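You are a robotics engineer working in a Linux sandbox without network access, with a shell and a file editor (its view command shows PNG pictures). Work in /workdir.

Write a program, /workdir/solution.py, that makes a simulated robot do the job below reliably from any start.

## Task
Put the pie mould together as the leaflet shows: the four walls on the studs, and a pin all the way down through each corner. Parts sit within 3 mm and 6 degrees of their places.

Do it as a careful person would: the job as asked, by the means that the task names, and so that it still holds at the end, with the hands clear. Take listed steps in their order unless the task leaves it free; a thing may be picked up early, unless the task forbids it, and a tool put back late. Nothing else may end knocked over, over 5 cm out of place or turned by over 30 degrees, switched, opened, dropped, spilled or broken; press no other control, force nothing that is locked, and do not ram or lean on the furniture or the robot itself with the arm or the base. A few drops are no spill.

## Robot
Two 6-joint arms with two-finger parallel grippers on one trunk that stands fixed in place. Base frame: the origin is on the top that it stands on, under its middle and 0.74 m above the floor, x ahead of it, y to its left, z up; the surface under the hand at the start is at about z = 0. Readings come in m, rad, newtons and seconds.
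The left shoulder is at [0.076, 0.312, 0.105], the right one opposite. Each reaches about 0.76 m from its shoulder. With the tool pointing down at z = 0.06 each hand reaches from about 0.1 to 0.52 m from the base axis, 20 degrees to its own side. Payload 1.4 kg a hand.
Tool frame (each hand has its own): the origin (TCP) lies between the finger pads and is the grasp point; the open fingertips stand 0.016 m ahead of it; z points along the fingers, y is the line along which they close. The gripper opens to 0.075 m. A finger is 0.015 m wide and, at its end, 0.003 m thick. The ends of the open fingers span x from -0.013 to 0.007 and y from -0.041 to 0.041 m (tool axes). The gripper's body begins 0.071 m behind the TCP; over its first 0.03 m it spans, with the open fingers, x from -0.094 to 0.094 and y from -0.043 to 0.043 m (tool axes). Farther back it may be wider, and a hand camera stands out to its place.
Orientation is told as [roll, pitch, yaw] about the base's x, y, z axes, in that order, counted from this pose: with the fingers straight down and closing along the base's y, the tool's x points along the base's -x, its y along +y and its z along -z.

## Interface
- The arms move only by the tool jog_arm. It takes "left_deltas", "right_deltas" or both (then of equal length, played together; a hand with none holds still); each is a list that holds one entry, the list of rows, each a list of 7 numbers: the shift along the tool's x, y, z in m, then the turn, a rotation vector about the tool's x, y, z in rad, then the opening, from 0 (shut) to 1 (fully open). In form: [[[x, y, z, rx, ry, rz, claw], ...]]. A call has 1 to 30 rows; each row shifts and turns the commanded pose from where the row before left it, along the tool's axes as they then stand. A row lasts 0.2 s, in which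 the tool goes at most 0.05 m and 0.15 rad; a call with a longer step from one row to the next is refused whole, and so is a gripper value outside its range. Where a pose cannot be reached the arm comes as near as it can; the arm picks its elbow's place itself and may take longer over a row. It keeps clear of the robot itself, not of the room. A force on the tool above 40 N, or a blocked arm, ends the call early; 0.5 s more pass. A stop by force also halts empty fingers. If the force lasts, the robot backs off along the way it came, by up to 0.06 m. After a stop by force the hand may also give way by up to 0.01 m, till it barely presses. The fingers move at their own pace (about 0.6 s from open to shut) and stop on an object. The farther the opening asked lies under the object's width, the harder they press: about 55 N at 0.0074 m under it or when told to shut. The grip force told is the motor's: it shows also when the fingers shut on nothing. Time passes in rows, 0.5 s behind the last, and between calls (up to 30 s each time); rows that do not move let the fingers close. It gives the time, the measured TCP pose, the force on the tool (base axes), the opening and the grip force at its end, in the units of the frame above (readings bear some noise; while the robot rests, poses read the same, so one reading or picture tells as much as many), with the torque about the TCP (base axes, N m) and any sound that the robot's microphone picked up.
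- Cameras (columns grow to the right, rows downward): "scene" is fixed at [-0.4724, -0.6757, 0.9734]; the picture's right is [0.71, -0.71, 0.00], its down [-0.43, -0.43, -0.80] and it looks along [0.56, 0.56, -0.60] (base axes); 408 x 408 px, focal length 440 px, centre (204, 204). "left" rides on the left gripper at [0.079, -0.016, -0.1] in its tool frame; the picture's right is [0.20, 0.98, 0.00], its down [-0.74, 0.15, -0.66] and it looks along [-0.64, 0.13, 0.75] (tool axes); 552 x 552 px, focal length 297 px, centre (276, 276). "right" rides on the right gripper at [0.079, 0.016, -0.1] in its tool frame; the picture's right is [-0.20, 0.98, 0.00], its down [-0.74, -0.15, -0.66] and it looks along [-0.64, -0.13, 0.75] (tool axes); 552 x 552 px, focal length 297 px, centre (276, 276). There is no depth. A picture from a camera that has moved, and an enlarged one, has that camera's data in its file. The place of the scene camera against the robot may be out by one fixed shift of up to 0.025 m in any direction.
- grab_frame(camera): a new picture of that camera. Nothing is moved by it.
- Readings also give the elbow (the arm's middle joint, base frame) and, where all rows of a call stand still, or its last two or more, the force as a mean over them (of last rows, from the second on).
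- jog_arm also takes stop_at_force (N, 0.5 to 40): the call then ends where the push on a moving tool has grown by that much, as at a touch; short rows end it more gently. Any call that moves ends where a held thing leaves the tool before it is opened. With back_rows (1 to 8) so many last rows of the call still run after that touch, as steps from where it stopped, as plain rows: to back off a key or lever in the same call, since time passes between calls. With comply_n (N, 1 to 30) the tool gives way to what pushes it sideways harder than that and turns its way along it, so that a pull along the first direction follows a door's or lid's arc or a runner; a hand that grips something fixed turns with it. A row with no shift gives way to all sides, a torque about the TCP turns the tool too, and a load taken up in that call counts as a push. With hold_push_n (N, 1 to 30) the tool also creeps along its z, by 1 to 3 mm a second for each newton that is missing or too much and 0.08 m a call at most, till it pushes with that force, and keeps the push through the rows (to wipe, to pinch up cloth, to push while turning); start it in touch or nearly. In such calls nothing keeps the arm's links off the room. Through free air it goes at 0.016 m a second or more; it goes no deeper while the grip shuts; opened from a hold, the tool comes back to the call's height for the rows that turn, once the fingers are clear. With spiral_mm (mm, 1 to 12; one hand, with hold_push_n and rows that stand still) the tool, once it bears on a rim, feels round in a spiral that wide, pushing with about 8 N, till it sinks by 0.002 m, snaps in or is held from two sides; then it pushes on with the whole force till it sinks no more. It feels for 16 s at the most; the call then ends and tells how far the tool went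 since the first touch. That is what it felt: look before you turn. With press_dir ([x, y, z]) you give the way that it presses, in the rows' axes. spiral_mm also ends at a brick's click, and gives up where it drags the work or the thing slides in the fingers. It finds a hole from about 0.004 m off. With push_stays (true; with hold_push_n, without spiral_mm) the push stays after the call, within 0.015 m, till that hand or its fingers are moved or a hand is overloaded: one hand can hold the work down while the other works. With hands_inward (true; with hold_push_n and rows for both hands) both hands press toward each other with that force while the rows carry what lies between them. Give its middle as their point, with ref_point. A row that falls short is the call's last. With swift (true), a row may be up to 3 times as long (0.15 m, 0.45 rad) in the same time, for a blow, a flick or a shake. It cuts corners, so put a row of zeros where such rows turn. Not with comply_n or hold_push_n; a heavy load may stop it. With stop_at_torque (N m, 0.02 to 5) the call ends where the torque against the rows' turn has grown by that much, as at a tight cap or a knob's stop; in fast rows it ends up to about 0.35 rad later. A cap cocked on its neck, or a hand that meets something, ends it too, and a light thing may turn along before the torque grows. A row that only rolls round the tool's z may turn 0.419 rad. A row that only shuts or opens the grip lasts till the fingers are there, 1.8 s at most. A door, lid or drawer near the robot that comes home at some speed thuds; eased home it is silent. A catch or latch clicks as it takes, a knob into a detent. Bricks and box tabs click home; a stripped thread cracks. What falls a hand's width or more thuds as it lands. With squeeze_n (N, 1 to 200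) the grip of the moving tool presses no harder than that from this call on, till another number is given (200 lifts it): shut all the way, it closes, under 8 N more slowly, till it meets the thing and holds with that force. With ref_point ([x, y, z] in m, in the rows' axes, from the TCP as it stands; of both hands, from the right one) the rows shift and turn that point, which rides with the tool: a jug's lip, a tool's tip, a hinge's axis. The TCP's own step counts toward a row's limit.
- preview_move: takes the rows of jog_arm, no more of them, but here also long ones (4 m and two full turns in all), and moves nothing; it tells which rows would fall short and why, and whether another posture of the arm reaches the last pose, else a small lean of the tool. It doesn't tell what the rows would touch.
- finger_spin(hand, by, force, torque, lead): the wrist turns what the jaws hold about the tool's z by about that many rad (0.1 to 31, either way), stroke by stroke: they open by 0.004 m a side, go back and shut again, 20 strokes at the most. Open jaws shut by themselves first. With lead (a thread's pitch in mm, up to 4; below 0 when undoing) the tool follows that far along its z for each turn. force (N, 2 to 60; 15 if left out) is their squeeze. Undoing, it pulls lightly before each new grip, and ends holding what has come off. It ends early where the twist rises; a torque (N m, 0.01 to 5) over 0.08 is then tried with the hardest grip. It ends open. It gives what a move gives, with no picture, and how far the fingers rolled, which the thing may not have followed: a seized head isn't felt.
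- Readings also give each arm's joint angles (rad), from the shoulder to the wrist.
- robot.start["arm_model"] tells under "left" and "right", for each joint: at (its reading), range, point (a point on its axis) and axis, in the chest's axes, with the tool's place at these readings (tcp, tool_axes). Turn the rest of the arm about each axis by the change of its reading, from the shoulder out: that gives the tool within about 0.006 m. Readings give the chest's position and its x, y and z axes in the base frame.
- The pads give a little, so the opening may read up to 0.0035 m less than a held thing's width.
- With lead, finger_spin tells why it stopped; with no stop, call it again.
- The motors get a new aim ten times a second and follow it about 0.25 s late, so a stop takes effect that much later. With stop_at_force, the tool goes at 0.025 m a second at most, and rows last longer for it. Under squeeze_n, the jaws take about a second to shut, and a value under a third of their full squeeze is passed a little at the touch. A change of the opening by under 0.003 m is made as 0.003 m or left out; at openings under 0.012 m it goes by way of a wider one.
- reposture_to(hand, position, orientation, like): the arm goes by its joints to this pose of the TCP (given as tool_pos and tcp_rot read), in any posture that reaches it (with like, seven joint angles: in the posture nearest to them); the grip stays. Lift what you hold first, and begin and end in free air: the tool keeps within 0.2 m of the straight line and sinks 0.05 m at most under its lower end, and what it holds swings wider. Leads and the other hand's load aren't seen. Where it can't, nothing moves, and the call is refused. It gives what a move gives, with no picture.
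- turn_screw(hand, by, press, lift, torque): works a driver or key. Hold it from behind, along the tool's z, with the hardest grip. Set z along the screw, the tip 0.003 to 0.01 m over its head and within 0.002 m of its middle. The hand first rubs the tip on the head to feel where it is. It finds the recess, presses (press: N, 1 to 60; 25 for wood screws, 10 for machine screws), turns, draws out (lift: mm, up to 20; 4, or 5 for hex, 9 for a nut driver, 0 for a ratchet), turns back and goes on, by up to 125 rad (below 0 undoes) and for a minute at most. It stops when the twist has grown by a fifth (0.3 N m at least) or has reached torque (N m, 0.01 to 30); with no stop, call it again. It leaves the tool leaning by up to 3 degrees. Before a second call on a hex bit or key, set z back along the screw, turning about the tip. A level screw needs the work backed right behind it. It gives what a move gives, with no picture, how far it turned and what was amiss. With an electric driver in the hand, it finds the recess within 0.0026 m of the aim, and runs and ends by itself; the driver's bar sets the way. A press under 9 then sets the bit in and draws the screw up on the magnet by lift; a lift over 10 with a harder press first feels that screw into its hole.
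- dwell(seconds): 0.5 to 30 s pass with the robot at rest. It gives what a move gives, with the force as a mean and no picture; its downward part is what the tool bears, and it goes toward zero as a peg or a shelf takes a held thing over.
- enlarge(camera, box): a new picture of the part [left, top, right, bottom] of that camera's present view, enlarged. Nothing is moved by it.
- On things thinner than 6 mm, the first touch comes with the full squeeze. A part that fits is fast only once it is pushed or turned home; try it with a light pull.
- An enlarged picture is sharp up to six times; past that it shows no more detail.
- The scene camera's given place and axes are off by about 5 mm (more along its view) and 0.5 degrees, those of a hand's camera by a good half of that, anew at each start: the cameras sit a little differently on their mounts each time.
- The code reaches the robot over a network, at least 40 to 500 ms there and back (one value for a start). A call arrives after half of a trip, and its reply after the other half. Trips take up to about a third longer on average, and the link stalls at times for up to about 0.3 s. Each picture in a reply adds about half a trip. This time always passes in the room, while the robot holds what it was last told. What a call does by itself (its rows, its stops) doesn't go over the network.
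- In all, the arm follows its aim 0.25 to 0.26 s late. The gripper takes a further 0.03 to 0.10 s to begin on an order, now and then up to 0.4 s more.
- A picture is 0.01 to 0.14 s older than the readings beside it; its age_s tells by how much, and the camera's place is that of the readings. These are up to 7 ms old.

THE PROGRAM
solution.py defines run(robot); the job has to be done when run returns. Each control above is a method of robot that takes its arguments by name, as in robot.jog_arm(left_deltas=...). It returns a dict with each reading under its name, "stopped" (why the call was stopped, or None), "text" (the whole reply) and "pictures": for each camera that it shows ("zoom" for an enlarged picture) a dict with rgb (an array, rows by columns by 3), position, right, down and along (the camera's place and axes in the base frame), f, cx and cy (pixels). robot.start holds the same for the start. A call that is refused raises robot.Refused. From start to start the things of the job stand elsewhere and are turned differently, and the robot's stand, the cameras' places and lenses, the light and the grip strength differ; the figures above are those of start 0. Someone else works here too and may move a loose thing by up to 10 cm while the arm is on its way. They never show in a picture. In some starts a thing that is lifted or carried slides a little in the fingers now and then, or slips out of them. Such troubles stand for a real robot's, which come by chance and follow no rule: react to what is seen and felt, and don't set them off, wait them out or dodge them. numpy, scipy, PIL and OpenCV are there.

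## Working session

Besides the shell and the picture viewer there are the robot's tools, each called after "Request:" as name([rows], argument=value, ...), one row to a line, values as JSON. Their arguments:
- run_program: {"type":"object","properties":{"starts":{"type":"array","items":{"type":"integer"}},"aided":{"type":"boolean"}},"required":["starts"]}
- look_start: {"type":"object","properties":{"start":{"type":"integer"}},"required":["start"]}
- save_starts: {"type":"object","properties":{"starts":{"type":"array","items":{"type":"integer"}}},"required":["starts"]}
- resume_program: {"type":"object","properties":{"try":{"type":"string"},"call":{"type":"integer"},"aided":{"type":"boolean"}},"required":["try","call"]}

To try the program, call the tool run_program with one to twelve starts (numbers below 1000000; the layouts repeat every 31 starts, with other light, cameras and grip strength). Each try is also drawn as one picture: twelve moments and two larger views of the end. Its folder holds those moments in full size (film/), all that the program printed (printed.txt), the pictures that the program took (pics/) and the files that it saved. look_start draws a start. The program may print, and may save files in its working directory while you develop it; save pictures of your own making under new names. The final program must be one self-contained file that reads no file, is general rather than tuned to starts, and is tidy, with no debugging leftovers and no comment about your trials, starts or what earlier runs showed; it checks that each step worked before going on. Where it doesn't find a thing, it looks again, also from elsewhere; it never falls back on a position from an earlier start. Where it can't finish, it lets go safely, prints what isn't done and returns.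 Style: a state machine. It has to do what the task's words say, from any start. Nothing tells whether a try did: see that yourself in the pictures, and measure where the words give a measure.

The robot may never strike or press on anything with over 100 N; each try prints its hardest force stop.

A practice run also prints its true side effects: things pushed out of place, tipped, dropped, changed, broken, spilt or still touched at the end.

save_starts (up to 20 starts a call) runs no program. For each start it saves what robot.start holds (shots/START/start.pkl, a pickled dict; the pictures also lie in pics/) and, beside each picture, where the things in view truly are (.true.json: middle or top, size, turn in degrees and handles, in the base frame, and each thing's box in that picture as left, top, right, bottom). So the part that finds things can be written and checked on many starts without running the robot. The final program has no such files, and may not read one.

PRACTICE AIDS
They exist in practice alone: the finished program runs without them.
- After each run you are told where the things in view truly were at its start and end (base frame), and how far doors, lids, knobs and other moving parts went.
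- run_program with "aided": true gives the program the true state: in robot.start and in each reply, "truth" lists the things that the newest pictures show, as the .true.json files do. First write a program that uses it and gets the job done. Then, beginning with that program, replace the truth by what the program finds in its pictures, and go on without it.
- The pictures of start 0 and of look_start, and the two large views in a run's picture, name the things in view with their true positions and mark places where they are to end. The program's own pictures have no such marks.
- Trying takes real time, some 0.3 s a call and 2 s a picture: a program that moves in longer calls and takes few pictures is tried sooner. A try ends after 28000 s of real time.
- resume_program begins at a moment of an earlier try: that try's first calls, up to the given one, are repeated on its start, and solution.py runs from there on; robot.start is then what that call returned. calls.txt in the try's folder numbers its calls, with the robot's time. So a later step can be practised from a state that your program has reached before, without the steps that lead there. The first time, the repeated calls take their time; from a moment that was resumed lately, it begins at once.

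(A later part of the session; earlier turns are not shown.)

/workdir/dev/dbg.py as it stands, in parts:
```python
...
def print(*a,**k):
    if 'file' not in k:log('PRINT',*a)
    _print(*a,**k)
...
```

```bash
cd /workdir; cat src/f_scene.py
```

```text
# ------------------------------------------------------------------ finding and following things

NEEDED = {LONG_WALL: 2, SHORT_WALL: 2, PIN: 4}
NAMES = {FLOOR: 'mould floor', LONG_WALL: 'long wall', SHORT_WALL: 'short wall', PIN: 'pin',
         LEAFLET: 'leaflet', **{shape: 'parts board' for shape in STANDS}}
# How the parts stand or lie on a level surface, and (roll, pitch) where an edge props them up.
TILTS = {LONG_WALL: (0, 90, -100), SHORT_WALL: (0, 90, -95), PIN: (93,)}
PROPPED = {LONG_WALL: [(roll, pitch) for roll in (-14, 0, 14, 90, -100) for pitch in (-5, 5)],
           SHORT_WALL: [(-14, 0), (14, 0), (0, -12), (0, 12), (75, 0), (107, 0), (-80, 0), (-110, 0)],
           PIN: [(80, 0), (105, 0)]}
TABLE_AREA = np.array([(0.08, -0.62), (0.68, 0.72)])
FINEST_ZOOM = 3 / MM

# How far a part may be off when it sits in its place, when it has stuck on its way down and when it
# lies askew; how a thing may be pushed over the table, and how it may slide between the pads.
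SEATED = {LONG_WALL: spread((0.6, 0.6, 0.15), (0.5, 0.1, 0.6)),
          SHORT_WALL: spread((0.6, 0.6, 0.15), (0.8, 0.3, 1.8)), PIN: spread((0.9, 0.9, 0.3), (1, 1, 8))}
STUCK = {LONG_WALL: spread((1.5, 1.5, 4), (3, 2, 1)), SHORT_WALL: spread((1.5, 1.5, 4), (3, 4, 2)),
         PIN: spread((0.1, 0.1, 6), 0.1)}
ASKEW, TWIRLED = spread(3, 4), spread(0.5, (0.5, 0.5, 20))
PUSHED, SLID = spread((8, 8, 0.3), (0.1, 0.1, 6)), spread((3.5, 0.1, 3.5), (0.2, 6, 0.2))


def resting(shape, roll, pitch=0):
    """The pose of a shape that is tilted so far and rests with its middle over the origin."""
    T = turn(Y, pitch * DEG) @ turn(X, roll * DEG) @ shift(*-shape.extent.mean(0))
    return shift(z=-(apply(T, shape.points)[:, Z] - abs(shape.radius)).min()) @ T


def corners(body):
    return apply(body.pose, body.shape.corners)


def evidence(fit):
    return (fit.quality - 0.33) * np.sqrt(fit.count)


class Scene:
    """The bodies whose places are known, and the looking that keeps them known."""

    def __init__(self, robot):
        self.belief, self.rng = Belief(), np.random.default_rng(0)
        self.rig, self.bodies, self.lost = Rig(robot, self.belief), [], []

    @property
    def floor(self):
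        return self.every(FLOOR)[0]

    def every(self, *shapes):
        return [body for body in self.bodies if body.shape in shapes]

    def besides(self, *bodies):
        return [body for body in self.bodies if body not in bodies]

    def fitted(self):
        return [body for body in self.bodies if body.slot is not None]

    def missing(self):
        return [shape for shape in NAMES if len(self.every(shape)) < NEEDED.get(shape, 1)]

    def free_slots(self, shape):
        taken = [part.slot for part in self.every(shape)]
        return [slot for slot in range(NEEDED[shape]) if slot not in taken]

    def due(self):
        """The kind of part that the leaflet asks for next."""
        return next(filter(self.free_slots, NEEDED), None)

    def in_mould(self, part):
        points = apply(inv(self.floor.pose) @ part.pose, part.shape.points)
        return (abs(points[:, :2]) < FLOOR.extent[1, :2]).all(1).any()

    def posts(self):
        """Where pins may stand on the boards."""
        return [T for board in self.every(*STANDS) for T in board.pose @ STANDS[board.shape]]

    def boards_under(self, part):
        boards = self.every(*STANDS)
        return [board for board in boards if (abs((inv(board.pose) @ part.pose)[:2, 3]) < 0.13).all()]

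    def add(self, shape, T, cov):
        self.bodies.append(Body(self.belief, None, T, cov, shape))
        return self.bodies[-1]

    def forget(self, part):
        self.bodies.remove(part)
        self.lost.append((part.shape, part.pose))

    def berth(self, part, holder, places, lenience):
        """Which of the places in the holder's frame the part is at, if any."""
        points = SEAT_POINTS[part.shape]
        misses = apply(inv(holder.pose) @ part.pose, points) - apply(places, points)
        misses[..., Z] *= np.where(misses[..., Z] < 0, 0.4, 1)
        found = np.flatnonzero((norm(misses / (2.8 * MM, 2.8 * MM, 2 * MM)) < lenience).all(1))
        return int(found[0]) if len(found) else None

    def seat(self, part, lenience=1.0):
        """Tie a part to the slot or the post in which it is seen to sit."""
        holders = [(self.floor, SLOTS[part.shape])]
        holders += [(board, STANDS[board.shape]) for board in self.every(*STANDS) if part.shape is PIN]
        for holder, places in holders:
            index = self.berth(part, holder, places, lenience)
            if index is not None:
                spin = heading(inv(holder.pose @ places[index]) @ part.pose) * (part.shape is PIN)
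                self.belief.put(part, holder, places[index] @ turn(Z, spin), SEATED[part.shape])
                part.slot = index if holder is self.floor else None

    def hinge_walls(self, place):
        """The fitted walls whose knuckles take a pin at this place."""
        return [wall for wall in self.fitted() if wall.shape in WALLS and (inv(wall.local) @ place)[Y, 3] > 0]

    def lead_in(self, place, walls):
        """How far beside its place a pin meets the knuckles of these walls, as they stand."""
        offsets = []
        for wall in walls:
            along, up = (CORNER[Y], WALL_TOP) if wall.shape is SHORT_WALL else (CORNER[X], WALL_TOP / 2)
            mouths = apply(wall.local, np.array([(x, KNUCKLE_OUT, up) for x in (-along, along)]) * MM)
            offsets.append(min(mouths[:, :2] - place[:2, 3], key=norm))
        return np.mean(offsets, 0) if offsets else np.zeros(2)

    # Following known things.

    def mask_robot(self, lens, arm):
        lens.pose = arm.camera.pose
        lens.uncover()
        for each in self.rig.arms:
            links = arm_balls(each.side, each.q + each.error, body_balls(each.side))
            lens.cover([apply(each.pose, piece) for piece in hand_pieces(each.opening)],
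                       carry(each.stand.pose, links[:LINK_BALLS] if each is arm else links))

    def looks_of(self, body):
        """The shape to match for a body, and the bodies that may hide it."""
        parts = self.fitted() if body.shape is FLOOR else []
        return Assembly(body, parts) if parts else body.shape, self.besides(body, *parts)

    def foresee(self, arm, q, bodies):
        """What a picture from this posture would tell about each of the bodies."""
        present, arm.q = arm.q, q
        lens = self.rig.lens(arm)
        self.mask_robot(lens, arm)
        outlines = [Outline(lens, body.shape, body.pose, self.besides(body)) for body in bodies]
        arm.q = present
        return [(outline.pull.T * outline.trust(0.5)) @ outline.pull for outline in outlines]

    def capture(self, arm, points=None):
        """A picture, enlarged around the points where they fill little of it."""
        box = None
        if points is not None:
            lens, seen = self.rig.lens(arm), apply(inv(arm.camera.pose), points)
            pixels, scale = lens.pixels(seen), lens.f / max(seen[:, Z].mean(), 0.05)
            side = max(np.ptp(pixels, axis=0).max() + 0.09 * scale, lens.size * scale / FINEST_ZOOM)
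            if side < 0.75 * lens.size:
                corner = np.clip((pixels.min(0) + pixels.max(0) - side) / 2, 0, lens.size - side).astype(int)
                box = [*corner.tolist(), *(corner + int(side)).tolist()]
        view = View(self.rig.picture(arm, box), arm, self.rig.state())
        self.mask_robot(view, arm)
        return view

    def observe(self, view, body, may_move=True):
        """Fit a body in a view and learn from it."""
        camera, (shape, screens) = view.arm.camera, self.looks_of(body)
        view.pose = camera.pose
        slack = self._slack(view, body) if may_move else None
        if slack is not None and body.parent in self.rig.arms:
            self.belief.loosen(body, slack / 100)
        cov = 2 * self.belief.doubt(camera, body) + spread(0.4, 0.3)
        fit = fit_shape([view], shape, body.pose, cov, screens, self.rng)
        # The less likely the pose that was found, the clearer its edges have to be.
        change = to_twist(inv(body.pose) @ fit.pose)
        fit.quality -= np.clip(0.01 * (change @ np.linalg.solve(cov, change) - 6), 0, 0.1)
        if slack is not None and fit.count > 12 and fit.quality < 0.66:
            near = fit_shape([view], shape, body.pose, cov + slack, screens, self.rng)
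            rivals = [near] if near.quality > max(fit.quality + 0.07, 0.49) else []
            if max(fit.quality, near.quality) < 0.55:
                far = [fit_shape([view], shape, T, cov + slack / 2, screens, self.rng)
                       for T in self._far_guesses(view, body)]
                rivals += [other for other in far if other.quality > max(fit.quality + 0.12, 0.5)
                           and other.count > 0.3 * len(body.shape.points)
                           and self._has_room(body.shape, other.pose, screens)]
            rivals = [other for other in rivals if other.count > 0.6 * fit.count]
            if rivals:
                fit = max(rivals, key=evidence)
                body.local = body.local @ inv(body.pose) @ fit.pose
                self.belief.loosen(body, slack)
                if body.shape is FLOOR:
                    view.arm.stumble()
        if fit.seen:
            self.belief.fuse(camera, body, fit)
        return fit

    def sits(self, view, part):
        """Whether a view shows the part all the way down, though the fit starts from higher up."""
        view.pose, points = view.arm.camera.pose, SEAT_POINTS[part.shape]
        cov = self.belief.doubt(view.arm.camera, part) + spread(0.4, 0.3) + STUCK[part.shape]
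        fit = fit_shape([view], part.shape, part.pose @ shift(z=4 * MM), cov, self.besides(part), self.rng)
        miss = apply(inv(self.floor.pose) @ fit.pose, points) - apply(part.local, points)
        return fit.seen and miss[:, Z].max() < 2.5 * MM and norm(miss[:, :2]).max() < 3 * MM

    def _slack(self, view, body):
        """How a body may have moved since it was last seen, if the view can tell."""
        if body.parent is None:
            pushed = transfer(PUSHED, inv(body.pose) @ shift(*corners(body).mean(0)))
            return pushed + ASKEW / 2 if body.shape in NEEDED else pushed
        if body.parent in self.rig.arms:
            return None if body.shape is PIN and body.parent is view.arm else transfer(SLID, inv(body.local))
        if body.parent is self.floor and body.slot is None:
            return ASKEW
        return TWIRLED if body.shape is PIN else None

    def _far_guesses(self, view, body):
        """Where a body may be that has swung in the fingers, turned in its hole or been moved."""
        if body.parent in self.rig.arms:
            return body.parent.pose @ turn(Y, np.array([-40, -18, 18, 40]) * DEG) @ body.local
        if body.parent is not None:
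            return body.pose @ turn(Z, np.array([-45, 45, 90]) * DEG) if body.shape is PIN else []
        centre = corners(body).mean(0)[:2]
        chart = Chart([view], centre - 0.13, centre + 0.13)
        return [T for _, T in chart.search(body.shape, shift(*-centre) @ body.pose, 0, 3, 75 * DEG)]

    # Finding missing things.

    def review(self, views, bodies, may_move=False):
        """Go through earlier views again, to learn where their cameras were."""
        present = self.rig.state()
        for view in views:
            self.rig.restore(view.state)
            view.pose = view.arm.camera.pose
            for body in bodies:
                if len(Outline(view, body.shape, body.pose).weight) > 70:
                    self.observe(view, body, may_move)
            self.mask_robot(view, view.arm)
        self.rig.restore(present)

    def discover(self, views):
        """Add the missing things that the views show, the large ones first."""
        known = FLOOR not in self.missing()
        if not known and not self._find_floor(views):
            return
        self.review(views, self.every(FLOOR, *STANDS), known)
        boards = {shape: [np.eye(4)] for shape in STANDS if shape in self.missing()}
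        if boards:
            self._admit(views, self._guess(views, boards, 3), spread((8, 8, 0.3), (0.05, 0.05, 2)), 2 * PUSHED)
            self.review(views, self.every(FLOOR, *STANDS))
        if LEAFLET in self.missing():
            guesses = self._guess(views, {LEAFLET: [LEAFLET_REST]}, 2, 0.5)
            self._admit(views, guesses, spread((8, 25, 4), 2), spread(4, 1))
        self._find_parts(views, WALLS)
        self._find_pins(views, self.posts(), SPINS[:6] if known else SPINS[:1], 1.5)
        if known:  # an empty corner shows much of a pin's outline, so a pin there has to be very clear
            self._find_pins(views, self.floor.pose @ SLOTS[PIN], SPINS[:6], 3.8)
        self._find_parts(views, (PIN,))

    def _find_floor(self, views):
        """The arms' errors aren't known yet, so each view is searched on its own."""
        found = []
        for view in views:
            _, T = Chart([view], *TABLE_AREA).search(FLOOR, np.eye(4), 0.4, 1)[0]
            found.append(fit_shape([view], FLOOR, T, spread(12, 4), (), self.rng))
            if sum(evidence(fit) > 4 for fit in found) > 1:
                break
        fit = max(found, key=evidence)
        if evidence(fit) > 3:
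            T = shift(*fit.pose[:2, 3]) @ turn(Z, heading(fit.pose))
            return self.add(FLOOR, T, spread((25, 25, 0.3), (0.05, 0.05, 5)))

    def _find_pins(self, views, holes, spins, least):
        if PIN in self.missing():
            guesses = [(PIN, T) for hole in holes for T in hole @ spins
                       if self._has_room(PIN, T, self.bodies)]
            self._admit(views, guesses, spread(2, (2, 2, 8)), spread(2, 3), least)

    def _find_parts(self, views, shapes, propped=False):
        """Search again after each find, as the edges of a clear part may have outshone another."""
        shapes = [shape for shape in shapes if shape in self.missing()]
        if not shapes:
            return
        rests = {shape: [shift(z=z) @ resting(shape, tilt) for tilt in TILTS[shape] for z in (0, BOARD_TOP * MM)]
                 + [resting(shape, *tilts) for tilts in PROPPED[shape] if propped] for shape in shapes}
        guesses = [(shape, T) for shape, T in self.lost if shape in shapes][-2:] + self._guess(views, rests, 4)
        known = len(self.bodies)
        self._admit(views, guesses, spread(4, 3.5), spread(2.5, 2), 1.5 if propped else 3)
        if len(self.bodies) > known or not propped:
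            self._find_parts(views, shapes, True)

    def _guess(self, views, rests, count, grey=0):
        """Likely poses for shapes that rest in these ways, from the edges that no known body accounts for."""
        for view in views:
            for body in self.bodies:
                if body.shape is LEAFLET:
                    view.cover([corners(body)])
                else:
                    view.cover_edges(Outline(view, body.shape, body.pose, self.besides(body)))
        chart, guesses = Chart(views, *TABLE_AREA), []
        for shape, own in rests.items():
            found = [guess for rest in own for guess in chart.search(shape, rest, grey, count)]
            found.sort(key=lambda guess: -guess[0])
            guesses += [(shape, T) for _, T in found[:2 * len(own) + 4]]
        return guesses

    def _admit(self, views, guesses, doubt, cov, least=1.5):
        """Fit each guess to all views, and add the clearest that have room among the known bodies."""
        fits = [(shape, fit_shape(views, shape, T, doubt, self.bodies, self.rng)) for shape, T in guesses]
        for shape, fit in fits:
            if shape not in NEEDED:
                apart = [fit_shape([view], shape, fit.pose, spread(5, 1), self.bodies, self.rng)
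                         for view in views]
                fit.quality = np.average([f.quality for f in apart], weights=[f.count + 1e-9 for f in apart])
        for shape, fit in sorted(fits, key=lambda pair: -evidence(pair[1])):
            wanted = shape in self.missing() and evidence(fit) > least
            if wanted and self._has_room(shape, fit.pose, self.bodies):
                body = self.add(shape, fit.pose, cov)
                if shape in NEEDED:
                    self.seat(body, 2.5)

    def _has_room(self, shape, T, bodies):
        points = shape.points[shape.points[:, Z] > -0.025]
        for body in bodies:
            own = apply(inv(body.pose) @ T, points)
            low, high = body.shape.extent
            if body.shape is shape or (body.slot is None and (shape in NEEDED) == (body.shape in NEEDED)):
                clash = ((own > low - 2 * MM) & (own < high + 2 * MM)).all(1)
            else:
                clash = body.shape.distance(own) < -3.5 * MM
            if clash.mean() > 0.06:
                return False
        return shape not in NEEDED or apply(T, points)[:, Z].min() > -8 * MM
```

```bash
cd /workdir; cat dev/lean.py; cat dev/lib.py | head -80; cat dev/dbg.py | head -120; grep -n "survey\|Setback" runs/032_start176/log.txt | head -40
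```

```text
exec(open('/workdir/dev/lib.py').read())
rng=np.random.default_rng(0)
r,first,cx,cy,sh=sys.argv[1:6];sh={'s':SHORT_WALL,'l':LONG_WALL,'p':PIN}[sh]
D=loadrun(r);first=int(first);V=[];fl=None
for d in D[first:first+14]:
    if d['obs']:
        V.append(getview(d,d['obs'][-1]['cam']))
        for o in d['obs']:
            if o['shape']==0:fl=o
F=fl['prior'];B=scr(fl)+[Fake(FLOOR,F)]+[Fake(SH[k],F@T) for k,T in fl['fitted']][:0]
for v in V:
    for b in B:
        if b.shape is not LEAFLET:v.cover_edges(Outline(v,b.shape,b.pose,[o for o in B if o is not b]))
c=np.array([float(cx),float(cy)]);t0=time.time();ch=Chart(V,c-.13,c+.13);found=[]
for roll,pitch,z in rng.uniform((-110,-20,0),(110,20,.03),(int(sys.argv[6]),3)):
    found+=[(s,T,(roll,pitch,z)) for s,T in ch.search(sh,shift(z=z)@resting(sh,roll,pitch),0,1)]
print('search',time.time()-t0);found.sort(key=lambda g:-g[0]);res=[]
for s,T,p in found[:20]:
    f=fit_shape(V,sh,T,spread(5,7),B,rng);res.append(f);print('%.3f'%s,np.round(p,2),'q%.2f n%d e%.1f'%(f.quality,f.count,evidence(f)),apply(f.pose,sh.corners).mean(0).round(3),Rotation.from_matrix(f.pose[:3,:3]).as_euler('xyz',degrees=True).round())
print(time.time()-t0);f=max(res,key=evidence)
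mont([draw(v,[(sh,f.pose,(0,255,0),B)],1,False) for v in sorted(V,key=lambda v:-len(Outline(v,sh,f.pose,B).weight))[:4]],2,'/workdir/tmp/a.png',list('abcd'))
import sys,pickle,glob,time,json
sys.path.insert(0,'/workdir');from tools_mont import mont
for _f in sorted(glob.glob('/workdir/src/[a-y]_*.py')): exec(compile(open(_f).read(),_f,'exec'))
cv2.setNumThreads(1);np.set_printoptions(precision=4,suppress=True,linewidth=200)
def picpose(p): return pose(Rotation.from_matrix(np.c_[p['right'],p['down'],p['along']]),p['position'])
def readpose(r,h): return pose(Rotation.from_euler('xyz',r[h+'_tcp_rot']),r[h+'_tool_pos'])@TOOL_DOWN
def draw(v,items,scale=1,mask=True):
    im=v.rgb[...,::-1].copy()
    if mask: im[(v.free>0)&(cv2.erode(v.free,np.ones((3,3),np.uint8))==0)]=(255,0,255)
    im=cv2.resize(im,None,fx=scale,fy=scale,interpolation=cv2.INTER_CUBIC)
    for it in items:
        sh,T,col=it[:3];o=Outline(v,sh,T,it[3] if len(it)>3 else ())
        for a,b in zip((o.pixels+.5)*scale-.5,o.normals):
            t=np.array([b[1],-b[0]])*1.2;cv2.line(im,tuple(((a-t)*16).astype(int).tolist()),tuple(((a+t)*16).astype(int).tolist()),col,1,cv2.LINE_AA,4)
    return im
class Replay:
    class Refused(Exception):pass
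    def __init__(s,path): s.log=pickle.load(open(path,'rb'));s.start=s.log[0][2];s.i=1
    def __getattr__(s,name):
        def call(**kw):
            n,k,r=s.log[s.i];assert n==name,(n,name,s.i);s.i+=1;return r
        return call
def truths(log):
    out=[]
    for n,k,r in log:
        for t in r.get('truth') or []:
            if 'mould' in t['name'] and not any(u['name']==t['name'] and norm(np.array(u['centre'])-t['centre'])<.02 for u in out):out.append(t)
    return out
def true_pose(t):
    n=t['name'];c=np.array(t['centre']);y=t['yaw']*DEG
    if 'floor' in n:return shift(c[0],c[1],c[2]-.0085)@turn(Z,y)
    if 'board' in n:return shift(*c[:2])@turn(Z,y+np.pi/2)
    if 'pin' in n:return shift(*c)@turn(Z,y)@shift(z=.0275)
    if 'leaflet' in n:return shift(*c[:2])@turn(Z,y+np.pi/2)@shift(x=-.0965)
    return shift(*c)@turn(Z,y+np.pi)@turn(X,t.get('tilt',0)*DEG)@shift(0,-.008,-.031)
class Fake:
    def __init__(s,shape,pose):s.shape,s.pose=shape,pose
def fakeviews(s,K={}):
    if not K:K.update(pickle.load(open('/workdir/tmp/t6.pkl','rb')))
    log=pickle.load(open(f'/workdir/runs/009_start{s}/rec.pkl','rb'));pics=[list(r['pictures'].values())[0] for n,k,r in log if n=='grab_frame'];V=[]
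    for p,(T,rgb,free) in zip(pics,K[s]):
        a=Fake(None,None);a.q=0;a.camera=Fake(None,T);v=View(p,a);v.free=free;V.append(v)
    return V,truths(log)
SH=list(NAMES)
def getview(d,cam=None):
    a=Fake(None,None);a.camera=Fake(None,np.eye(4) if cam is None else cam)
    rgb=cv2.imdecode(d['png'],1);v=View(dict(rgb=rgb,f=d['f'],cx=d['c'][0],cy=d['c'][1]),a,d['state']);v.rgb=rgb;v.free=cv2.imdecode(d['free'],0);return v
def scr(o):return [Fake(SH[k],T) for k,T in o['screens']]
def loadrun(r):return pickle.load(open(f'/workdir/runs/{r}/dump.pkl','rb'))
def overlay(d,scale=1,which='pose',lines=True):
    v=getview(d);im=draw(v,[],scale)
    for o in d['obs'] if lines else []:
        v.pose=o['cam'];L=Outline(v,SH[o['shape']],o[which],scr(o));col=[(255,255,0),(0,255,0),(0,255,255),(0,0,255),(0,255,0),(0,255,0),(0,255,0)][o['shape']]
        for a in (L.pixels+.5)*scale-.5:cv2.circle(im,tuple((a*16).astype(int).tolist()),10,col,-1,cv2.LINE_AA,4)
    return im


# ---- development logging
import pickle, time, traceback
LOG=open('log.txt','w');DUMP=[];CLOCK=[0.];TR={}
def log(*a):print('%6.1f'%CLOCK[0],*a,file=LOG,flush=True)
def tw(T):return ' '.join('%.1f'%v for v in to_twist(T)/[MM,MM,MM,DEG,DEG,DEG])
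def nm(b):return NAMES[b.shape].replace('mould ','').replace(' wall','')+str(b.block[0]//6-8)
def key(sh):return [k for k in NAMES].index(sh)
def wrap(cls,name,after=None,before=None):
    f=getattr(cls,name)
    def g(*a,**k):
        x=before(*a,**k) if before else None
        r=f(*a,**k)
        if after:after(r,x,*a,**k)
        return r
    g.__name__=name;setattr(cls,name,g)
PNG=[None];wrap(Rig,'picture',lambda r,x,*a:PNG.__setitem__(0,cv2.imencode('.png',np.uint8(r['rgb']))[1]))
def _cap(v,x,sc,arm,points=None):
    v.n=len(DUMP);DUMP.append(dict(png=PNG[0],f=v.f,c=v.centre+.5,free=cv2.imencode('.png',v.free)[1],arm=arm.name,state=v.state,t=CLOCK[0],truth=TR.get('t'),obs=[]))
wrap(Scene,'capture',_cap)
def _ob0(sc,v,b,slack=None):return b.pose,v.arm.camera.pose,sc.belief.doubt(v.arm.camera,b),[(key(o.shape),o.pose) for o in sc.besides(b)],[(key(o.shape),o.local) for o in sc.fitted()]
QUIET=[False]
def _ob(f,x,sc,v,b,slack=None):
    DUMP[v.n]['obs'].append(dict(shape=key(b.shape),prior=x[0],cam=x[1],cov=x[2],screens=x[3],fitted=x[4],pose=f.pose,q=f.quality,n=f.count,slack=slack,held=isinstance(b.parent,Arm)))
    if not QUIET[0]:log('   v%d %s x%.1f %s q%.2f n%d%s d[%s]'%(v.n,v.arm.name[0],v.f/297,nm(b),f.quality,f.count,'' if f.seen else ' UNSEEN',tw(inv(x[0])@f.pose)),('hold[%s]'%tw(b.local@JOB.step.grip.pose)) if isinstance(b.parent,Arm) else '')
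wrap(Scene,'observe',_ob,_ob0)
def _d1(r,x,sc,*a,**k):
    QUIET[0]=False
    for b in sc.bodies:log('   found',nm(b),corners(b).mean(0).round(3),'yaw %.0f tilt %.0f'%(heading(b.pose)/DEG,np.arctan2(b.pose[2,1],b.pose[2,2])/DEG),b.slot,'on',b.parent and nm(b.parent))
wrap(Scene,'discover',_d1,lambda *a,**k:QUIET.__setitem__(0,True))
def _ti(r,x,rig,reply):
    CLOCK[0]=reply['time_s'];rig.last=reply
    if reply['stopped']:log('   STOP',reply['stopped'])
wrap(Rig,'_take_in',_ti)
def _gl(r,x,rig,arm,T,*a,**k):log('   glide',arm.name[0],'miss',((arm.pose-T)[:3,3]*1000).round(1),'%.1fdeg'%(size_of(inv(T)@arm.pose)[1]/DEG),'F',np.round(rig.last[arm.name+'_contact_force']))
wrap(Rig,'glide',_gl)
wrap(Job,'grasp',None,lambda j,arm,part,g:log('  grasp',arm.name,nm(part),'grip[%s]'%tw(g.pose),g.opening,'up' if g.upright else 'gnd' if g.grounded else 'flange'))
wrap(Rig,'grip',lambda r,x,rig,arm,o,**k:log('   grip',arm.name[0],o,'->',rig.last[arm.name+'_grip_width'],rig.last[arm.name+'_gripper_force']))
wrap(Planner,'turning',lambda r,x,p,pin:log('  turning none') if not r else log('  turning',nm(pin),'spin %.0f'%(heading(pin.local)/DEG),r[0].name,'grip[%s]'%tw(r[1].pose),r[1].opening,'by %.0f'%(r[2]/DEG)))
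wrap(Planner,'route',lambda r,x,p,arm,goal:log('   route',arm.name[0],len(r),goal.round(2)))
def _so(r,x,sc,part,holder,places,*a):
    if holder.shape is FLOOR and not QUIET[0]:T=inv(holder.pose)@part.pose;S=min(places,key=lambda S:norm((S-T)[:3,3]));log('   berth',nm(part),r,tw(inv(S)@T))
wrap(Scene,'berth',_so)
_fs=fit_shape;LF=[None]
def fit_shape(*a):LF[0]=_fs(*a);return LF[0]
def _sits(r,x,sc,v,p):
    f=LF[0];log('   sits v%d'%v.n,nm(p),r,'q%.2f n%d d[%s] spin %.0f'%(f.quality,f.count,tw(inv(p.pose)@f.pose),heading(p.local)/DEG))
    DUMP[v.n]['obs'].append(dict(shape=key(p.shape),prior=p.pose,cam=v.pose,cov=None,screens=[(key(o.shape),o.pose) for o in sc.besides(p)],fitted=[],pose=f.pose,q=f.quality,n=f.count,slack=None,held=False))
wrap(Scene,'sits',_sits)
def _st(name):
    def b(j):
        s=j.step;log(name.upper(),*([nm(s.part),s.arm.name,'slot',s.slot,'cost %.1f'%s.cost,'grip[%s]'%tw(s.grip.pose),s.grip.opening] if s and name in('fetch','line_up','hand_over','set_aside') else []))
    return b
for _n in('survey','fetch','hand_over','set_aside','line_up','lower','check','turn_ring','inspect','recover','give_up','finish'):wrap(Job,_n,None,_st(_n))
_print=print
def print(*a,**k):
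    if 'file' not in k:log('PRINT',*a)
    _print(*a,**k)
class Proxy:
    def __init__(s,r):s.r=r;s.start=r.start;s.Refused=r.Refused;s.n=0
    def __getattr__(s,name):
        def call(**k):
            r=getattr(s.r,name)(**k);s.n+=1;TR['t']=r.get('truth')
            if 'sound' in r.get('text','').lower() or 'hear' in r.get('text','').lower():log('   SOUND',[l for l in r['text'].splitlines() if 'sound' in l.lower() or 'hear' in l.lower()])
            return r
        return call
def run(robot):
    global JOB
    JOB=Job(Proxy(robot))
    try:JOB.run()
    except Exception:log(traceback.format_exc());_print(traceback.format_exc()[-600:])
    finally:
        log('cpu',time.process_time());pickle.dump(DUMP,open('dump.pkl','wb'))
89: 204.5 PRINT Setback in set_aside: INJECTED: the held thing left the tool.
91: 204.5 PRINT Setback in recover: the long wall is not where it was.
128: 318.0 PRINT Setback in hand_over: INJECTED: the held thing left the tool.
130: 318.0 PRINT Setback in recover: the long wall is not where it was.
166: 464.6 PRINT Setback in choose: a long wall is not to be seen.
185: 537.5 PRINT Setback in choose: a long wall is not to be seen.
204: 610.3 PRINT Setback in choose: a long wall is not to be seen.
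223: 683.3 PRINT Setback in choose: a long wall is not to be seen.
```

```bash
cd /workdir; cat src/c_vision.py
```

```text
# ------------------------------------------------------------------ matching outlines to edges

BEARINGS, LAB_SCALE = 12, 128


class Lens:
    """A camera's pose and projection, and the pixels that the robot itself doesn't cover."""

    def __init__(self, T, f, centre, size):
        self.pose, self.f, self.centre, self.size = T, f, np.array(centre) - 0.5, size
        self.uncover()

    def uncover(self):
        self.free, self._maps = np.ones((self.size, self.size), np.uint8), {}

    def pixels(self, points):
        return points[..., :2] / np.maximum(points[..., 2:], 1e-4) * self.f + self.centre

    def shows(self, pixels):
        cell = np.clip(np.round(pixels), 0, self.size - 1).astype(int)
        inside = ((pixels > 2) & (pixels < self.size - 3)).all(-1)
        return inside & (self.free[cell[..., 1], cell[..., 0]] > 0)

    def cover(self, pieces, balls=np.zeros((0, 4))):
        """Mask convex pieces and balls."""
        back = inv(self.pose)
        for piece in pieces:
            piece = apply(back, piece)
            if piece[:, Z].min() > 0.01:
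                hull = cv2.convexHull(np.round(self.pixels(piece)).astype(np.int32))
                cv2.fillConvexPoly(self.free, hull, 0)
                cv2.polylines(self.free, [hull], True, 0, int(0.022 * self.f) + 1)
        balls = carry(back, balls)
        for ball in balls[balls[:, Z] > balls[:, 3]]:
            cv2.circle(self.free, self.pixels(ball[:3]).astype(int).tolist(),
                       int(ball[3] / ball[Z] * self.f), 0, -1)

    def cover_edges(self, outline):
        half = 0.5 * outline.spacing[:, None] * outline.tangents
        strokes = np.stack([outline.pixels - half, outline.pixels + half], 1)
        cv2.polylines(self.free, list(np.round(strokes).astype(np.int32)), False, 0, 3)


class View(Lens):
    """A picture, the arms' readings when it was taken, and the edge maps that are made from it."""

    def __init__(self, picture, arm, state):
        super().__init__(arm.camera.pose, picture['f'], (picture['cx'], picture['cy']), len(picture['rgb']))
        lab = cv2.cvtColor(np.float32(picture['rgb']) / 255, cv2.COLOR_RGB2Lab)
        lab = cv2.GaussianBlur(lab * np.float32([1, 1.3, 1.3]), (0, 0), 0.7)
        self.lab, self.arm, self.state = (LAB_SCALE * lab).astype(np.int16), arm, state

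    def edge_maps(self, reach):
        if reach not in self._maps:
            self._maps[reach] = (127 * self.bearing_maps(np.eye(4), reach)).astype(np.int8)
        return self._maps[reach]

    def bearing_maps(self, plane, reach):
        """For each bearing in a plane, at half size: how clearly an edge that runs so is within reach."""
        gx, gy = (cv2.Sobel(self.lab, cv2.CV_32F, i, 1 - i) / (8 * LAB_SCALE) for i in (1, 0))
        cos2, sin2 = (gy * gy - gx * gx).sum(2), -2 * (gx * gy).sum(2)
        power = np.hypot(cos2, sin2) + 1e-6
        strength, cos2, sin2 = power / (power + 16) * self.free, cos2 / power, sin2 / power
        u, v = ((np.arange(self.size) - self.centre[:, None]) / self.f).astype(np.float32)
        maps = []
        for way in (plane @ turn(Z, np.arange(BEARINGS) * np.pi / BEARINGS))[:, :3, X].astype(np.float32):
            x, y = way[X] - u * way[Z], way[Y] - v[:, None] * way[Z]
            agreement = (cos2 * (x * x - y * y) + sin2 * (2 * x * y)) / (x * x + y * y + 1e-9)
            edges = cv2.dilate(strength * np.exp(3 * agreement - 3), np.ones((2 * int(0.7 * reach) + 1,) * 2))
            maps.append(cv2.GaussianBlur(edges, (0, 0), 0.7 * reach)[::2, ::2].copy())
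        maps = np.array(maps)
        maps -= 0.7 * maps.mean(0)
        maps[:, [0, -1]] = maps[:, :, [0, -1]] = 0
        return maps


def bearing_of(ways):
    return np.round(np.arctan2(ways[:, Y], ways[:, X]) * BEARINGS / np.pi).astype(int) % BEARINGS


class Outline:
    """The edge points of a shape at a pose that a camera sees past the screens (other bodies)."""

    def __init__(self, lens, shape, at, screens=(), clip=True):
        T = inv(lens.pose) @ at
        eye = inv(T)[:3, 3]
        own = shape.outline(eye)
        seen = apply(T, own)
        keep = np.flatnonzero((seen[:, Z] > 0.02) & (lens.shows(lens.pixels(seen)) | (not clip)))
        keep = keep[~shape.hides(eye, own[keep])]
        for screen in screens:
            back = inv(screen.pose) @ lens.pose
            keep = keep[~screen.shape.hides(back[:3, 3], apply(back, seen[keep]))]
        own, seen = own[keep], seen[keep]
        self.group, self.pixels, self.scale = shape.group[keep], lens.pixels(seen), lens.f / seen[:, Z]
        slope = np.concatenate([np.tile(np.eye(2), (len(keep), 1, 1)),
                                -seen[:, :2, None] / seen[:, None, 2:]], 2) @ T[:3, :3]
        tangent = np.einsum('nij,nj->ni', slope, shape.along[keep])
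        length = norm(tangent) + 1e-9
        self.tangents = tangent / length[:, None]
        self.normals = self.tangents[:, ::-1] * (-1, 1)
        self.weight = np.minimum(1, 1.2 * length)
        self.spacing, self.contrast = shape.step * self.weight * self.scale, shape.contrast
        slope = slope * self.scale[:, None, None]
        self.motion = np.concatenate([slope, np.cross(own[:, None], slope)], 2)
        self.pull = np.einsum('ni,nij->nj', self.normals, self.motion)

    def trust(self, found, blur=0.0):
        """Weights of the points' offsets; points on one edge share much of their error."""
        found = found * self.weight
        crowd = np.bincount(self.group, found, 1)[self.group]
        return found / (1 + crowd / 10) / (0.6 + blur ** 2 + (0.4 * MM * self.scale) ** 2)

    def peaks(self, view, reach):
        """Offsets and strengths of the edges that cross each point's normal."""
        steps = np.arange(-reach - 0.5, reach + 0.75, 0.5)
        profile = np.float32(0)
        for aside in (-1, 0, 1):
            at = (self.pixels + aside * self.tangents)[:, None] + steps[:, None] * self.normals[:, None]
            profile = profile + cv2.remap(view.lab, at.astype(np.float32), None, cv2.INTER_LINEAR,
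                                          borderMode=cv2.BORDER_REPLICATE)
        slope = norm(profile[:, 2:] - profile[:, :-2]) / (3 * LAB_SCALE)
        before, here, after = slope[:, :-2], slope[:, 1:-1], slope[:, 2:]
        top = (here > before) & (here >= after)
        offsets = steps[2:-2] + top * 0.25 * (before - after) / np.minimum(before - 2 * here + after, -1e-6)
        # An edge in the picture belongs to the nearest of the model's parallel edges.
        across = self.normals @ self.pixels.T - (self.normals * self.pixels).sum(1)[:, None]
        along = abs(self.tangents @ self.pixels.T - (self.tangents * self.pixels).sum(1)[:, None])
        rival = ((abs(self.normals @ self.normals.T) > 0.97) & (along < 0.6 * self.spacing[:, None])
                 & (abs(across) > 0.3 + 0.12 * along))
        high = np.where(rival & (across > 0), across, 99).min(1)[:, None] / 2
        low = np.where(rival & (across < 0), across, -99).max(1)[:, None] / 2
        clear = np.clip(np.minimum(high, -low)[:, 0] / 1.5, 0.3, 1)
        strength = here ** 2 / (here ** 2 + self.contrast ** 2)
        return offsets, top * strength * (offsets < high) * (offsets > low), clear


@dataclass
class Fit:
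    """A pose, what the edges tell about it, and which share of how many edge points was found."""
    pose: np.ndarray
    information: np.ndarray
    gradient: np.ndarray
    quality: float = 0.0
    count: float = 0.0

    @property
    def seen(self):
        return self.count > 15 and self.quality > 0.42


def rough_fit(views, shape, T, cov, screens, rng):
    """Random search within the covariance for the pose whose outline lies best on edges."""
    for _ in range(2):
        root = np.linalg.cholesky(cov + 1e-14 * np.eye(6))
        outlines = {view: Outline(view, shape, T, screens, clip=len(views) > 1) for view in views}
        outlines = {view: outline for view, outline in outlines.items() if len(outline.weight) >= 8}
        if not outlines:
            break
        motions = np.vstack([outline.motion for outline in outlines.values()]) @ root
        wander = np.sqrt(np.median((motions ** 2).sum(2)))
        some = slice(None, None, max(1, len(motions) // (90 + 40 * len(outlines))))
        tries = rng.standard_normal((int(np.clip(150 * wander, 400, 4000)), 6))
        tries[0] = 0
        for step in (0.35, 0.2, 0.1, 0.05, 0):
            score = weight = 0
            for view, outline in outlines.items():
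                moved = tries.astype(np.float32) @ (outline.motion[some] @ root).reshape(-1, 6).T
                at = outline.pixels[some] + moved.reshape(len(tries), -1, 2)
                maps = view.edge_maps(4 if wander > 20 else 2)
                at = np.clip(at / 2 + 0.5, 0, maps.shape[1] - 1).astype(np.int32)
                found = maps[bearing_of(outline.tangents[some]), at[..., 1], at[..., 0]]
                score, weight = score + found @ outline.weight[some], weight + outline.weight[some].sum()
            best = tries[np.argsort(0.003 * (tries ** 2).sum(1) - score / weight / 127)[:16]]
            tries = np.vstack([best, np.repeat(best, 25, 0) + step * rng.standard_normal((400, 6))])
        T, cov = T @ from_twist(root @ best[0]), cov * (5 / wander) ** 2
        if wander < 10:
            break
    return T


def fine_fit(views, shape, T, expected, cov, screens):
    """Pull the outline onto the edges near it, against the expected pose and its covariance."""
    prior = np.linalg.inv(cov + 1e-14 * np.eye(6))
    for least_blur in (2.5, 1.6, 1.1, 0.8):
        sights = []
        for view in views:
            outline = Outline(view, shape, T, screens)
            if len(outline.weight) >= 8:
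                blur = max(least_blur, np.sqrt(least_blur) * 0.3 * MM * np.median(outline.scale))
                sights.append((outline, blur, *outline.peaks(view, int(3 * blur + 1))))
        if not sights:
            return Fit(T, np.zeros((6, 6)), np.zeros(6))
        drawn, step = prior @ to_twist(inv(T) @ expected), np.zeros(6)
        for _ in range(4):
            information = gradient = found = count = 0
            for outline, blur, offsets, strength, clear in sights:
                match = strength * np.exp(-0.5 * ((offsets - (outline.pull @ step)[:, None]) / blur) ** 2)
                total = match.sum(1) + 1e-9
                pull = outline.pull.T * outline.trust(clear * total / (total + 0.15), blur - 0.8)
                information = information + pull @ outline.pull
                gradient = gradient + pull @ ((match * offsets).sum(1) / total)
                found, count = found + match.max(1) @ (outline.weight * clear), count + outline.weight @ clear
            step = np.linalg.solve(information + prior, gradient + drawn)
        T = T @ from_twist(step)
    return Fit(T, information, gradient - information @ step, found / count, count)


def fit_shape(views, shape, T, cov, screens, rng):
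    return fine_fit(views, shape, rough_fit(views, shape, T, cov, screens, rng), T, cov, screens)


class Chart:
    """Views laid over each other on level planes; edges at a plane's height line up on it."""
    CELL, LAYER, BORDER = 0.004, 0.006, 60

    def __init__(self, views, low, high):
        self.low, self._levels, self.sheets = np.array(low), {}, {}
        self.cells = ((high - self.low) / self.CELL).astype(int)
        for view in views:
            grey = np.clip((42 - norm(view.lab[::2, ::2, 1:] / LAB_SCALE)) / 24, 0, 1)
            maps = np.vstack([view.bearing_maps(inv(view.pose), 2), grey[None]])
            self.sheets[view] = (127 * maps + 128).astype(np.uint8)

    def level(self, layer):
        """Edge maps, and last a map of how far the colour is from wood's."""
        if layer not in self._levels:
            axes = (low + self.CELL * np.arange(-self.BORDER, count + self.BORDER)
                    for low, count in zip(self.low, self.cells))
            points = np.insert(np.stack(np.meshgrid(*axes), -1), Z, layer * self.LAYER, -1)
            total, weight = np.zeros((BEARINGS + 1, *points.shape[:2]), np.float32), np.float32(0.3)
            for view, sheets in self.sheets.items():
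                seen = apply(inv(view.pose), points)
                pixels = view.pixels(seen).astype(np.float32)
                share = np.float32(view.shows(pixels) * np.minimum(1, 0.4 / norm(seen)) ** 3)
                for channel, sheet in zip(total, sheets):
                    channel += share * (cv2.remap(sheet, pixels / 2, None, cv2.INTER_LINEAR) - np.float32(128))
                weight = weight + share
            self._levels[layer] = np.round(total / weight).astype(np.int16)
        return self._levels[layer]

    def search(self, shape, rest, grey, count, turning=np.pi):
        """The best (score, pose) for a shape that rests like this, anywhere and turned up to so far."""
        points, along = apply(rest, shape.points), shape.along @ rest[:3, :3].T
        above = inv(rest)[:3] @ (0.02, 0.03, 1, 1)
        level = (abs(along[:, Z]) < 0.3) & (points[:, Z] < 0.09)
        keep = np.flatnonzero(level & ~shape.hides(above, shape.outline(above)))
        keep = keep[np.linspace(0, len(keep) - 1, min(len(keep), 70)).astype(int)]
        low, high = shape.boxes[0]
        face = apply(rest, low + (high - low) * np.random.default_rng(0).uniform(0.1, 0.9, (16, 3)))
        points = np.vstack([points[keep], face[face[:, Z] < 0.09]])
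        layers = np.round(points[:, Z] / self.LAYER).astype(int)
        columns, rows = self.cells
        steps = 2 * int(turning * (160 * norm(points[:, :2]).max() + 4))
        best, best_heading = np.full((rows, columns), -128, np.float32), np.zeros((rows, columns))
        for angle in np.linspace(-turning, turning, steps, endpoint=False):
            cells = np.round(apply(turn(Z, angle), points) / self.CELL).astype(int) + self.BORDER
            channels = np.full(len(points), -1)
            channels[:len(keep)] = bearing_of(apply(turn(Z, angle), along[keep]))
            edges, colour = np.zeros((2, rows, columns), np.int16)
            for (x, y, _), layer, channel in zip(cells, layers, channels):
                total = colour if channel < 0 else edges
                total += self.level(layer)[channel, y:y + rows, x:x + columns]
            score = edges / np.float32(len(keep)) + colour * np.float32(grey / (len(points) - len(keep)))
            best_heading[score > best] = angle
            best = np.maximum(best, score)
        found = []
        for _ in range(count):
            y, x = np.unravel_index(best.argmax(), best.shape)
            place = shift(*(self.low + self.CELL * np.array((x, y)))) @ turn(Z, best_heading[y, x])
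            found.append((best[y, x], place @ rest))
            cv2.circle(best, (int(x), int(y)), 7, -128, -1)
        return found
```

```bash
cd /workdir; sed -n 120,186p runs/032_start176/log.txt | cut -c1-170; python - <<'E'
import pickle
for s in (176,182):
    D=pickle.load(open(f'/workdir/runs/032_start{s}/dump.pkl','rb'))
    print(s,len(D),[(i,d['arm'][0],round(d['t'])) for i,d in enumerate(D)])
E
```

```text
 303.1    glide l miss [-0.1  0.1  3.4] 0.2deg F [-0. -1.  2.]
 305.1    grip l 0 -> 0.0622 52.3
 307.5    glide l miss [-2.4 -1.7 -4.5] 1.0deg F [-2. -1. -1.]
 307.5    v49 l x1.0 long12 q0.73 n103 d[-0.7 5.0 1.0 5.8 0.6 -0.3] hold[0.3 0.1 2.0 -5.8 -0.4 0.6]
 307.5 HAND_OVER long12 left slot 0 cost 13.9 grip[0.0 -3.7 30.0 0.0 115.7 137.9] 0.075
 307.5    route l 2 [-1.08  0.01  1.89  0.79 -0.47  1.22]
 307.5    SOUND ['heard: thud']
 318.0    STOP INJECTED: the held thing left the tool
 318.0 PRINT Setback in hand_over: INJECTED: the held thing left the tool.
 318.0 RECOVER
 318.0 PRINT Setback in recover: the long wall is not where it was.
 318.0 RECOVER
 318.0 SURVEY
 318.0    route l 1 [ 0.8  -0.5   1.85  1.45  0.    0.  ]
 360.0    found floor0 [0.418 0.047 0.007] yaw 176 tilt 0 None on None
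 360.0    found parts board1 [ 0.386 -0.196  0.02 ] yaw 3 tilt 0 None on None
 360.0    found parts board2 [0.315 0.371 0.021] yaw 3 tilt 0 None on None
 360.0    found leaflet3 [0.587 0.377 0.128] yaw -0 tilt 1 None on None
 360.0    found short4 [ 0.403 -0.171  0.042] yaw 99 tilt -0 None on None
 360.0    found long5 [0.421 0.092 0.038] yaw -4 tilt -0 1 on floor0
 360.0    found short6 [0.281 0.192 0.03 ] yaw -104 tilt 0 None on None
 360.0    found pin8 [0.231 0.453 0.052] yaw 94 tilt -0 None on parts board2
 360.0    found pin9 [ 0.348 -0.234  0.051] yaw 89 tilt 0 None on parts board1
 360.0    found pin10 [0.274 0.404 0.052] yaw 90 tilt -0 None on parts board2
 360.0    found pin11 [ 0.311 -0.286  0.051] yaw 90 tilt 0 None on parts board1
 360.0 INSPECT
 360.0    route l 1 [-0.16  0.21  1.81  0.8   0.44 -0.97]
 393.0    v64 l x1.0 floor0 q0.59 n455 d[0.2 1.3 1.0 0.1 -0.1 -0.1] 
 393.0    sits v64 long5 True q0.55 n271 d[0.2 0.0 0.1 0.1 -0.4 0.1] spin 180
 393.0 SURVEY
 393.0    route l 1 [ 0.8  -0.5   1.85  1.45  0.    0.  ]
 431.5    found floor0 [0.418 0.047 0.007] yaw 176 tilt 0 None on None
 431.5    found parts board1 [ 0.386 -0.196  0.02 ] yaw 3 tilt 0 None on None
 431.5    found parts board2 [0.315 0.371 0.021] yaw 3 tilt 0 None on None
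 431.5    found leaflet3 [0.587 0.377 0.128] yaw -0 tilt 1 None on None
 431.5    found short4 [ 0.403 -0.171  0.042] yaw 99 tilt -0 None on None
 431.5    found long5 [0.421 0.092 0.038] yaw -4 tilt -0 1 on floor0
 431.5    found short6 [0.281 0.192 0.03 ] yaw -104 tilt 0 None on None
 431.5    found pin8 [0.231 0.453 0.052] yaw 94 tilt -0 None on parts board2
 431.5    found pin9 [ 0.348 -0.234  0.051] yaw 89 tilt 0 None on parts board1
 431.5    found pin10 [0.274 0.404 0.052] yaw 90 tilt -0 None on parts board2
 431.5    found pin11 [ 0.311 -0.286  0.051] yaw 90 tilt 0 None on parts board1
 431.5 INSPECT
 431.5    route l 1 [-0.42 -0.11  2.05  0.65  0.19  0.1 ]
 464.6    v79 l x1.5 floor0 q0.37 n515 UNSEEN d[0.6 0.5 0.4 -0.0 0.2 -0.0] 
 464.6    sits v79 long5 True q0.46 n261 d[-0.4 -0.6 0.5 0.0 -0.3 0.0] spin 180
 464.6 PRINT Setback in choose: a long wall is not to be seen.
 464.6 RECOVER
 464.6 SURVEY
 464.6    route l 1 [ 0.8  -0.5   1.85  1.45  0.    0.  ]
 504.3    found floor0 [0.418 0.047 0.007] yaw 176 tilt 0 None on None
 504.3    found parts board1 [ 0.386 -0.196  0.02 ] yaw 3 tilt 0 None on None
 504.3    found parts board2 [0.315 0.371 0.021] yaw 3 tilt 0 None on None
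 504.3    found leaflet3 [0.587 0.377 0.128] yaw -0 tilt 1 None on None
 504.3    found short4 [ 0.403 -0.171  0.042] yaw 99 tilt -0 None on None
 504.3    found long5 [0.421 0.092 0.038] yaw -4 tilt -0 1 on floor0
 504.3    found short6 [0.281 0.192 0.03 ] yaw -104 tilt 0 None on None
 504.3    found pin8 [0.231 0.453 0.052] yaw 94 tilt -0 None on parts board2
 504.3    found pin9 [ 0.348 -0.234  0.051] yaw 89 tilt 0 None on parts board1
 504.3    found pin10 [0.274 0.404 0.052] yaw 90 tilt -0 None on parts board2
 504.3    found pin11 [ 0.311 -0.286  0.051] yaw 90 tilt 0 None on parts board1
 504.3 INSPECT
 504.3    route l 1 [-0.17  0.11  1.85  0.83  0.6   0.38]
 537.5    v94 l x1.4 floor0 q0.46 n439 d[1.4 0.5 0.8 0.0 -0.1 -0.2] 
 537.5    sits v94 long5 True q0.57 n264 d[0.3 -0.2 -0.1 -0.1 -0.2 0.1] spin 180
 537.5 PRINT Setback in choose: a long wall is not to be seen.
 537.5 RECOVER
176 125 [(0, 'l', 4), (1, 'r', 4), (2, 'l', 10), (3, 'r', 10), (4, 'l', 14), (5, 'r', 14), (6, 'l', 16), (7, 'r', 16), (8, 'l', 24), (9, 'r', 24), (10, 'l', 28), (11, 'r', 28), (12, 'l', 31), (13, 'r', 31), (14, 'r', 71), (15, 'r', 76), (16, 'r', 85), (17, 'r', 91), (18, 'l', 108), (19, 'r', 108), (20, 'l', 114), (21, 'r', 114), (22, 'l', 121), (23, 'r', 121), (24, 'l', 130), (25, 'r', 130), (26, 'l', 135), (27, 'r', 135), (28, 'l', 143), (29, 'l', 154), (30, 'l', 160), (31, 'l', 170), (32, 'l', 212), (33, 'r', 212), (34, 'l', 218), (35, 'r', 218), (36, 'l', 221), (37, 'r', 221), (38, 'l', 224), (39, 'r', 224), (40, 'l', 232), (41, 'r', 232), (42, 'l', 235), (43, 'r', 235), (44, 'l', 238), (45, 'r', 238), (46, 'l', 278), (47, 'l', 288), (48, 'l', 295), (49, 'l', 308), (50, 'l', 327), (51, 'r', 327), (52, 'l', 333), (53, 'r', 333), (54, 'l', 336), (55, 'r', 336), (56, 'l', 338), (57, 'r',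 338), (58, 'l', 347), (59, 'r', 347), (60, 'l', 350), (61, 'r', 350), (62, 'l', 353), (63, 'r', 353), (64, 'l', 393), (65, 'l', 400), (66, 'r', 400), (67, 'l', 406), (68, 'r', 406), (69, 'l', 409), (70, 'r', 409), (71, 'l', 412), (72, 'r', 412), (73, 'l', 419), (74, 'r', 419), (75, 'l', 422), (76, 'r', 422), (77, 'l', 425), (78, 'r', 425), (79, 'l', 465), (80, 'l', 473), (81, 'r', 473), (82, 'l', 479), (83, 'r', 479), (84, 'l', 482), (85, 'r', 482), (86, 'l', 484), (87, 'r', 484), (88, 'l', 491), (89, 'r', 491), (90, 'l', 494), (91, 'r', 494), (92, 'l', 498), (93, 'r', 498), (94, 'l', 538), (95, 'l', 546), (96, 'r', 546), (97, 'l', 551), (98, 'r', 551), (99, 'l', 554), (100, 'r', 554), (101, 'l', 557), (102, 'r', 557), (103, 'l', 565), (104, 'r', 565), (105, 'l', 568), (106, 'r', 568), (107, 'l', 571), (108, 'r', 571), (109, 'l', 610), (110, 'l', 619), (111, 'r', 619), (112, 'l', 624), (113, 'r', 624), (114, 'l', 627), (115, 'r', 627), (116, 'l', 630), (117, 'r', 630), (118, 'l', 638), (119, 'r', 638), (120, 'l', 640), (121, 'r', 640), (122, 'l', 643), (123, 'r', 643), (124, 'l', 683)]
182 143 [(0, 'l', 4), (1, 'r', 4), (2, 'l', 11), (3, 'r', 11), (4, 'l', 15), (5, 'r', 15), (6, 'l', 18), (7, 'r', 18), (8, 'l', 27), (9, 'r', 27), (10, 'l', 31), (11, 'r', 31), (12, 'l', 35), (13, 'r', 35), (14, 'r', 75), (15, 'r', 80), (16, 'r', 90), (17, 'r', 94), (18, 'l', 112), (19, 'r', 112), (20, 'l', 122), (21, 'r', 122), (22, 'l', 130), (23, 'r', 130), (24, 'l', 140), (25, 'r', 140), (26, 'l', 150), (27, 'r', 150), (28, 'l', 156), (29, 'r', 156), (30, 'l', 164), (31, 'l', 175), (32, 'l', 180), (33, 'l', 194), (34, 'l', 205), (35, 'l', 217), (36, 'r', 217), (37, 'l', 224), (38, 'r', 224), (39, 'l', 228), (40, 'r', 228), (41, 'l', 231), (42, 'r', 231), (43, 'l', 240), (44, 'r', 240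), (45, 'l', 243), (46, 'r', 243), (47, 'l', 247), (48, 'r', 247), (49, 'l', 289), (50, 'r', 303), (51, 'r', 310), (52, 'r', 330), (53, 'l', 346), (54, 'r', 346), (55, 'l', 353), (56, 'r', 353), (57, 'l', 357), (58, 'r', 357), (59, 'l', 360), (60, 'r', 360), (61, 'l', 369), (62, 'r', 369), (63, 'l', 373), (64, 'r', 373), (65, 'l', 377), (66, 'r', 377), (67, 'l', 418), (68, 'l', 428), (69, 'r', 428), (70, 'l', 434), (71, 'r', 434), (72, 'l', 438), (73, 'r', 438), (74, 'l', 441), (75, 'r', 441), (76, 'l', 449), (77, 'r', 449), (78, 'l', 452), (79, 'r', 452), (80, 'l', 456), (81, 'r', 456), (82, 'l', 497), (83, 'l', 508), (84, 'r', 508), (85, 'l', 515), (86, 'r', 515), (87, 'l', 519), (88, 'r', 519), (89, 'l', 522), (90, 'r', 522), (91, 'l', 531), (92, 'r', 531), (93, 'l', 534), (94, 'r', 534), (95, 'l', 539), (96, 'r', 539), (97, 'l', 581), (98, 'l', 592), (99, 'r', 592), (100, 'l', 598), (101, 'r', 598), (102, 'l', 602), (103, 'r', 602), (104, 'l', 606), (105, 'r', 606), (106, 'l', 614), (107, 'r', 614), (108, 'l', 618), (109, 'r', 618), (110, 'l', 622), (111, 'r', 622), (112, 'l', 664), (113, 'l', 674), (114, 'r', 674), (115, 'l', 680), (116, 'r', 680), (117, 'l', 684), (118, 'r', 684), (119, 'l', 688), (120, 'r', 688), (121, 'l', 697), (122, 'r', 697), (123, 'l', 700), (124, 'r', 700), (125, 'l', 704), (126, 'r', 704), (127, 'l', 746), (128, 'l', 754), (129, 'r', 754), (130, 'l', 760), (131, 'r', 760), (132, 'l', 764), (133, 'r', 764), (134, 'l', 768), (135, 'r', 768), (136, 'l', 776), (137, 'r', 776), (138, 'l', 780), (139, 'r', 780), (140, 'l', 784), (141, 'r', 784), (142, 'l', 826)]
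```

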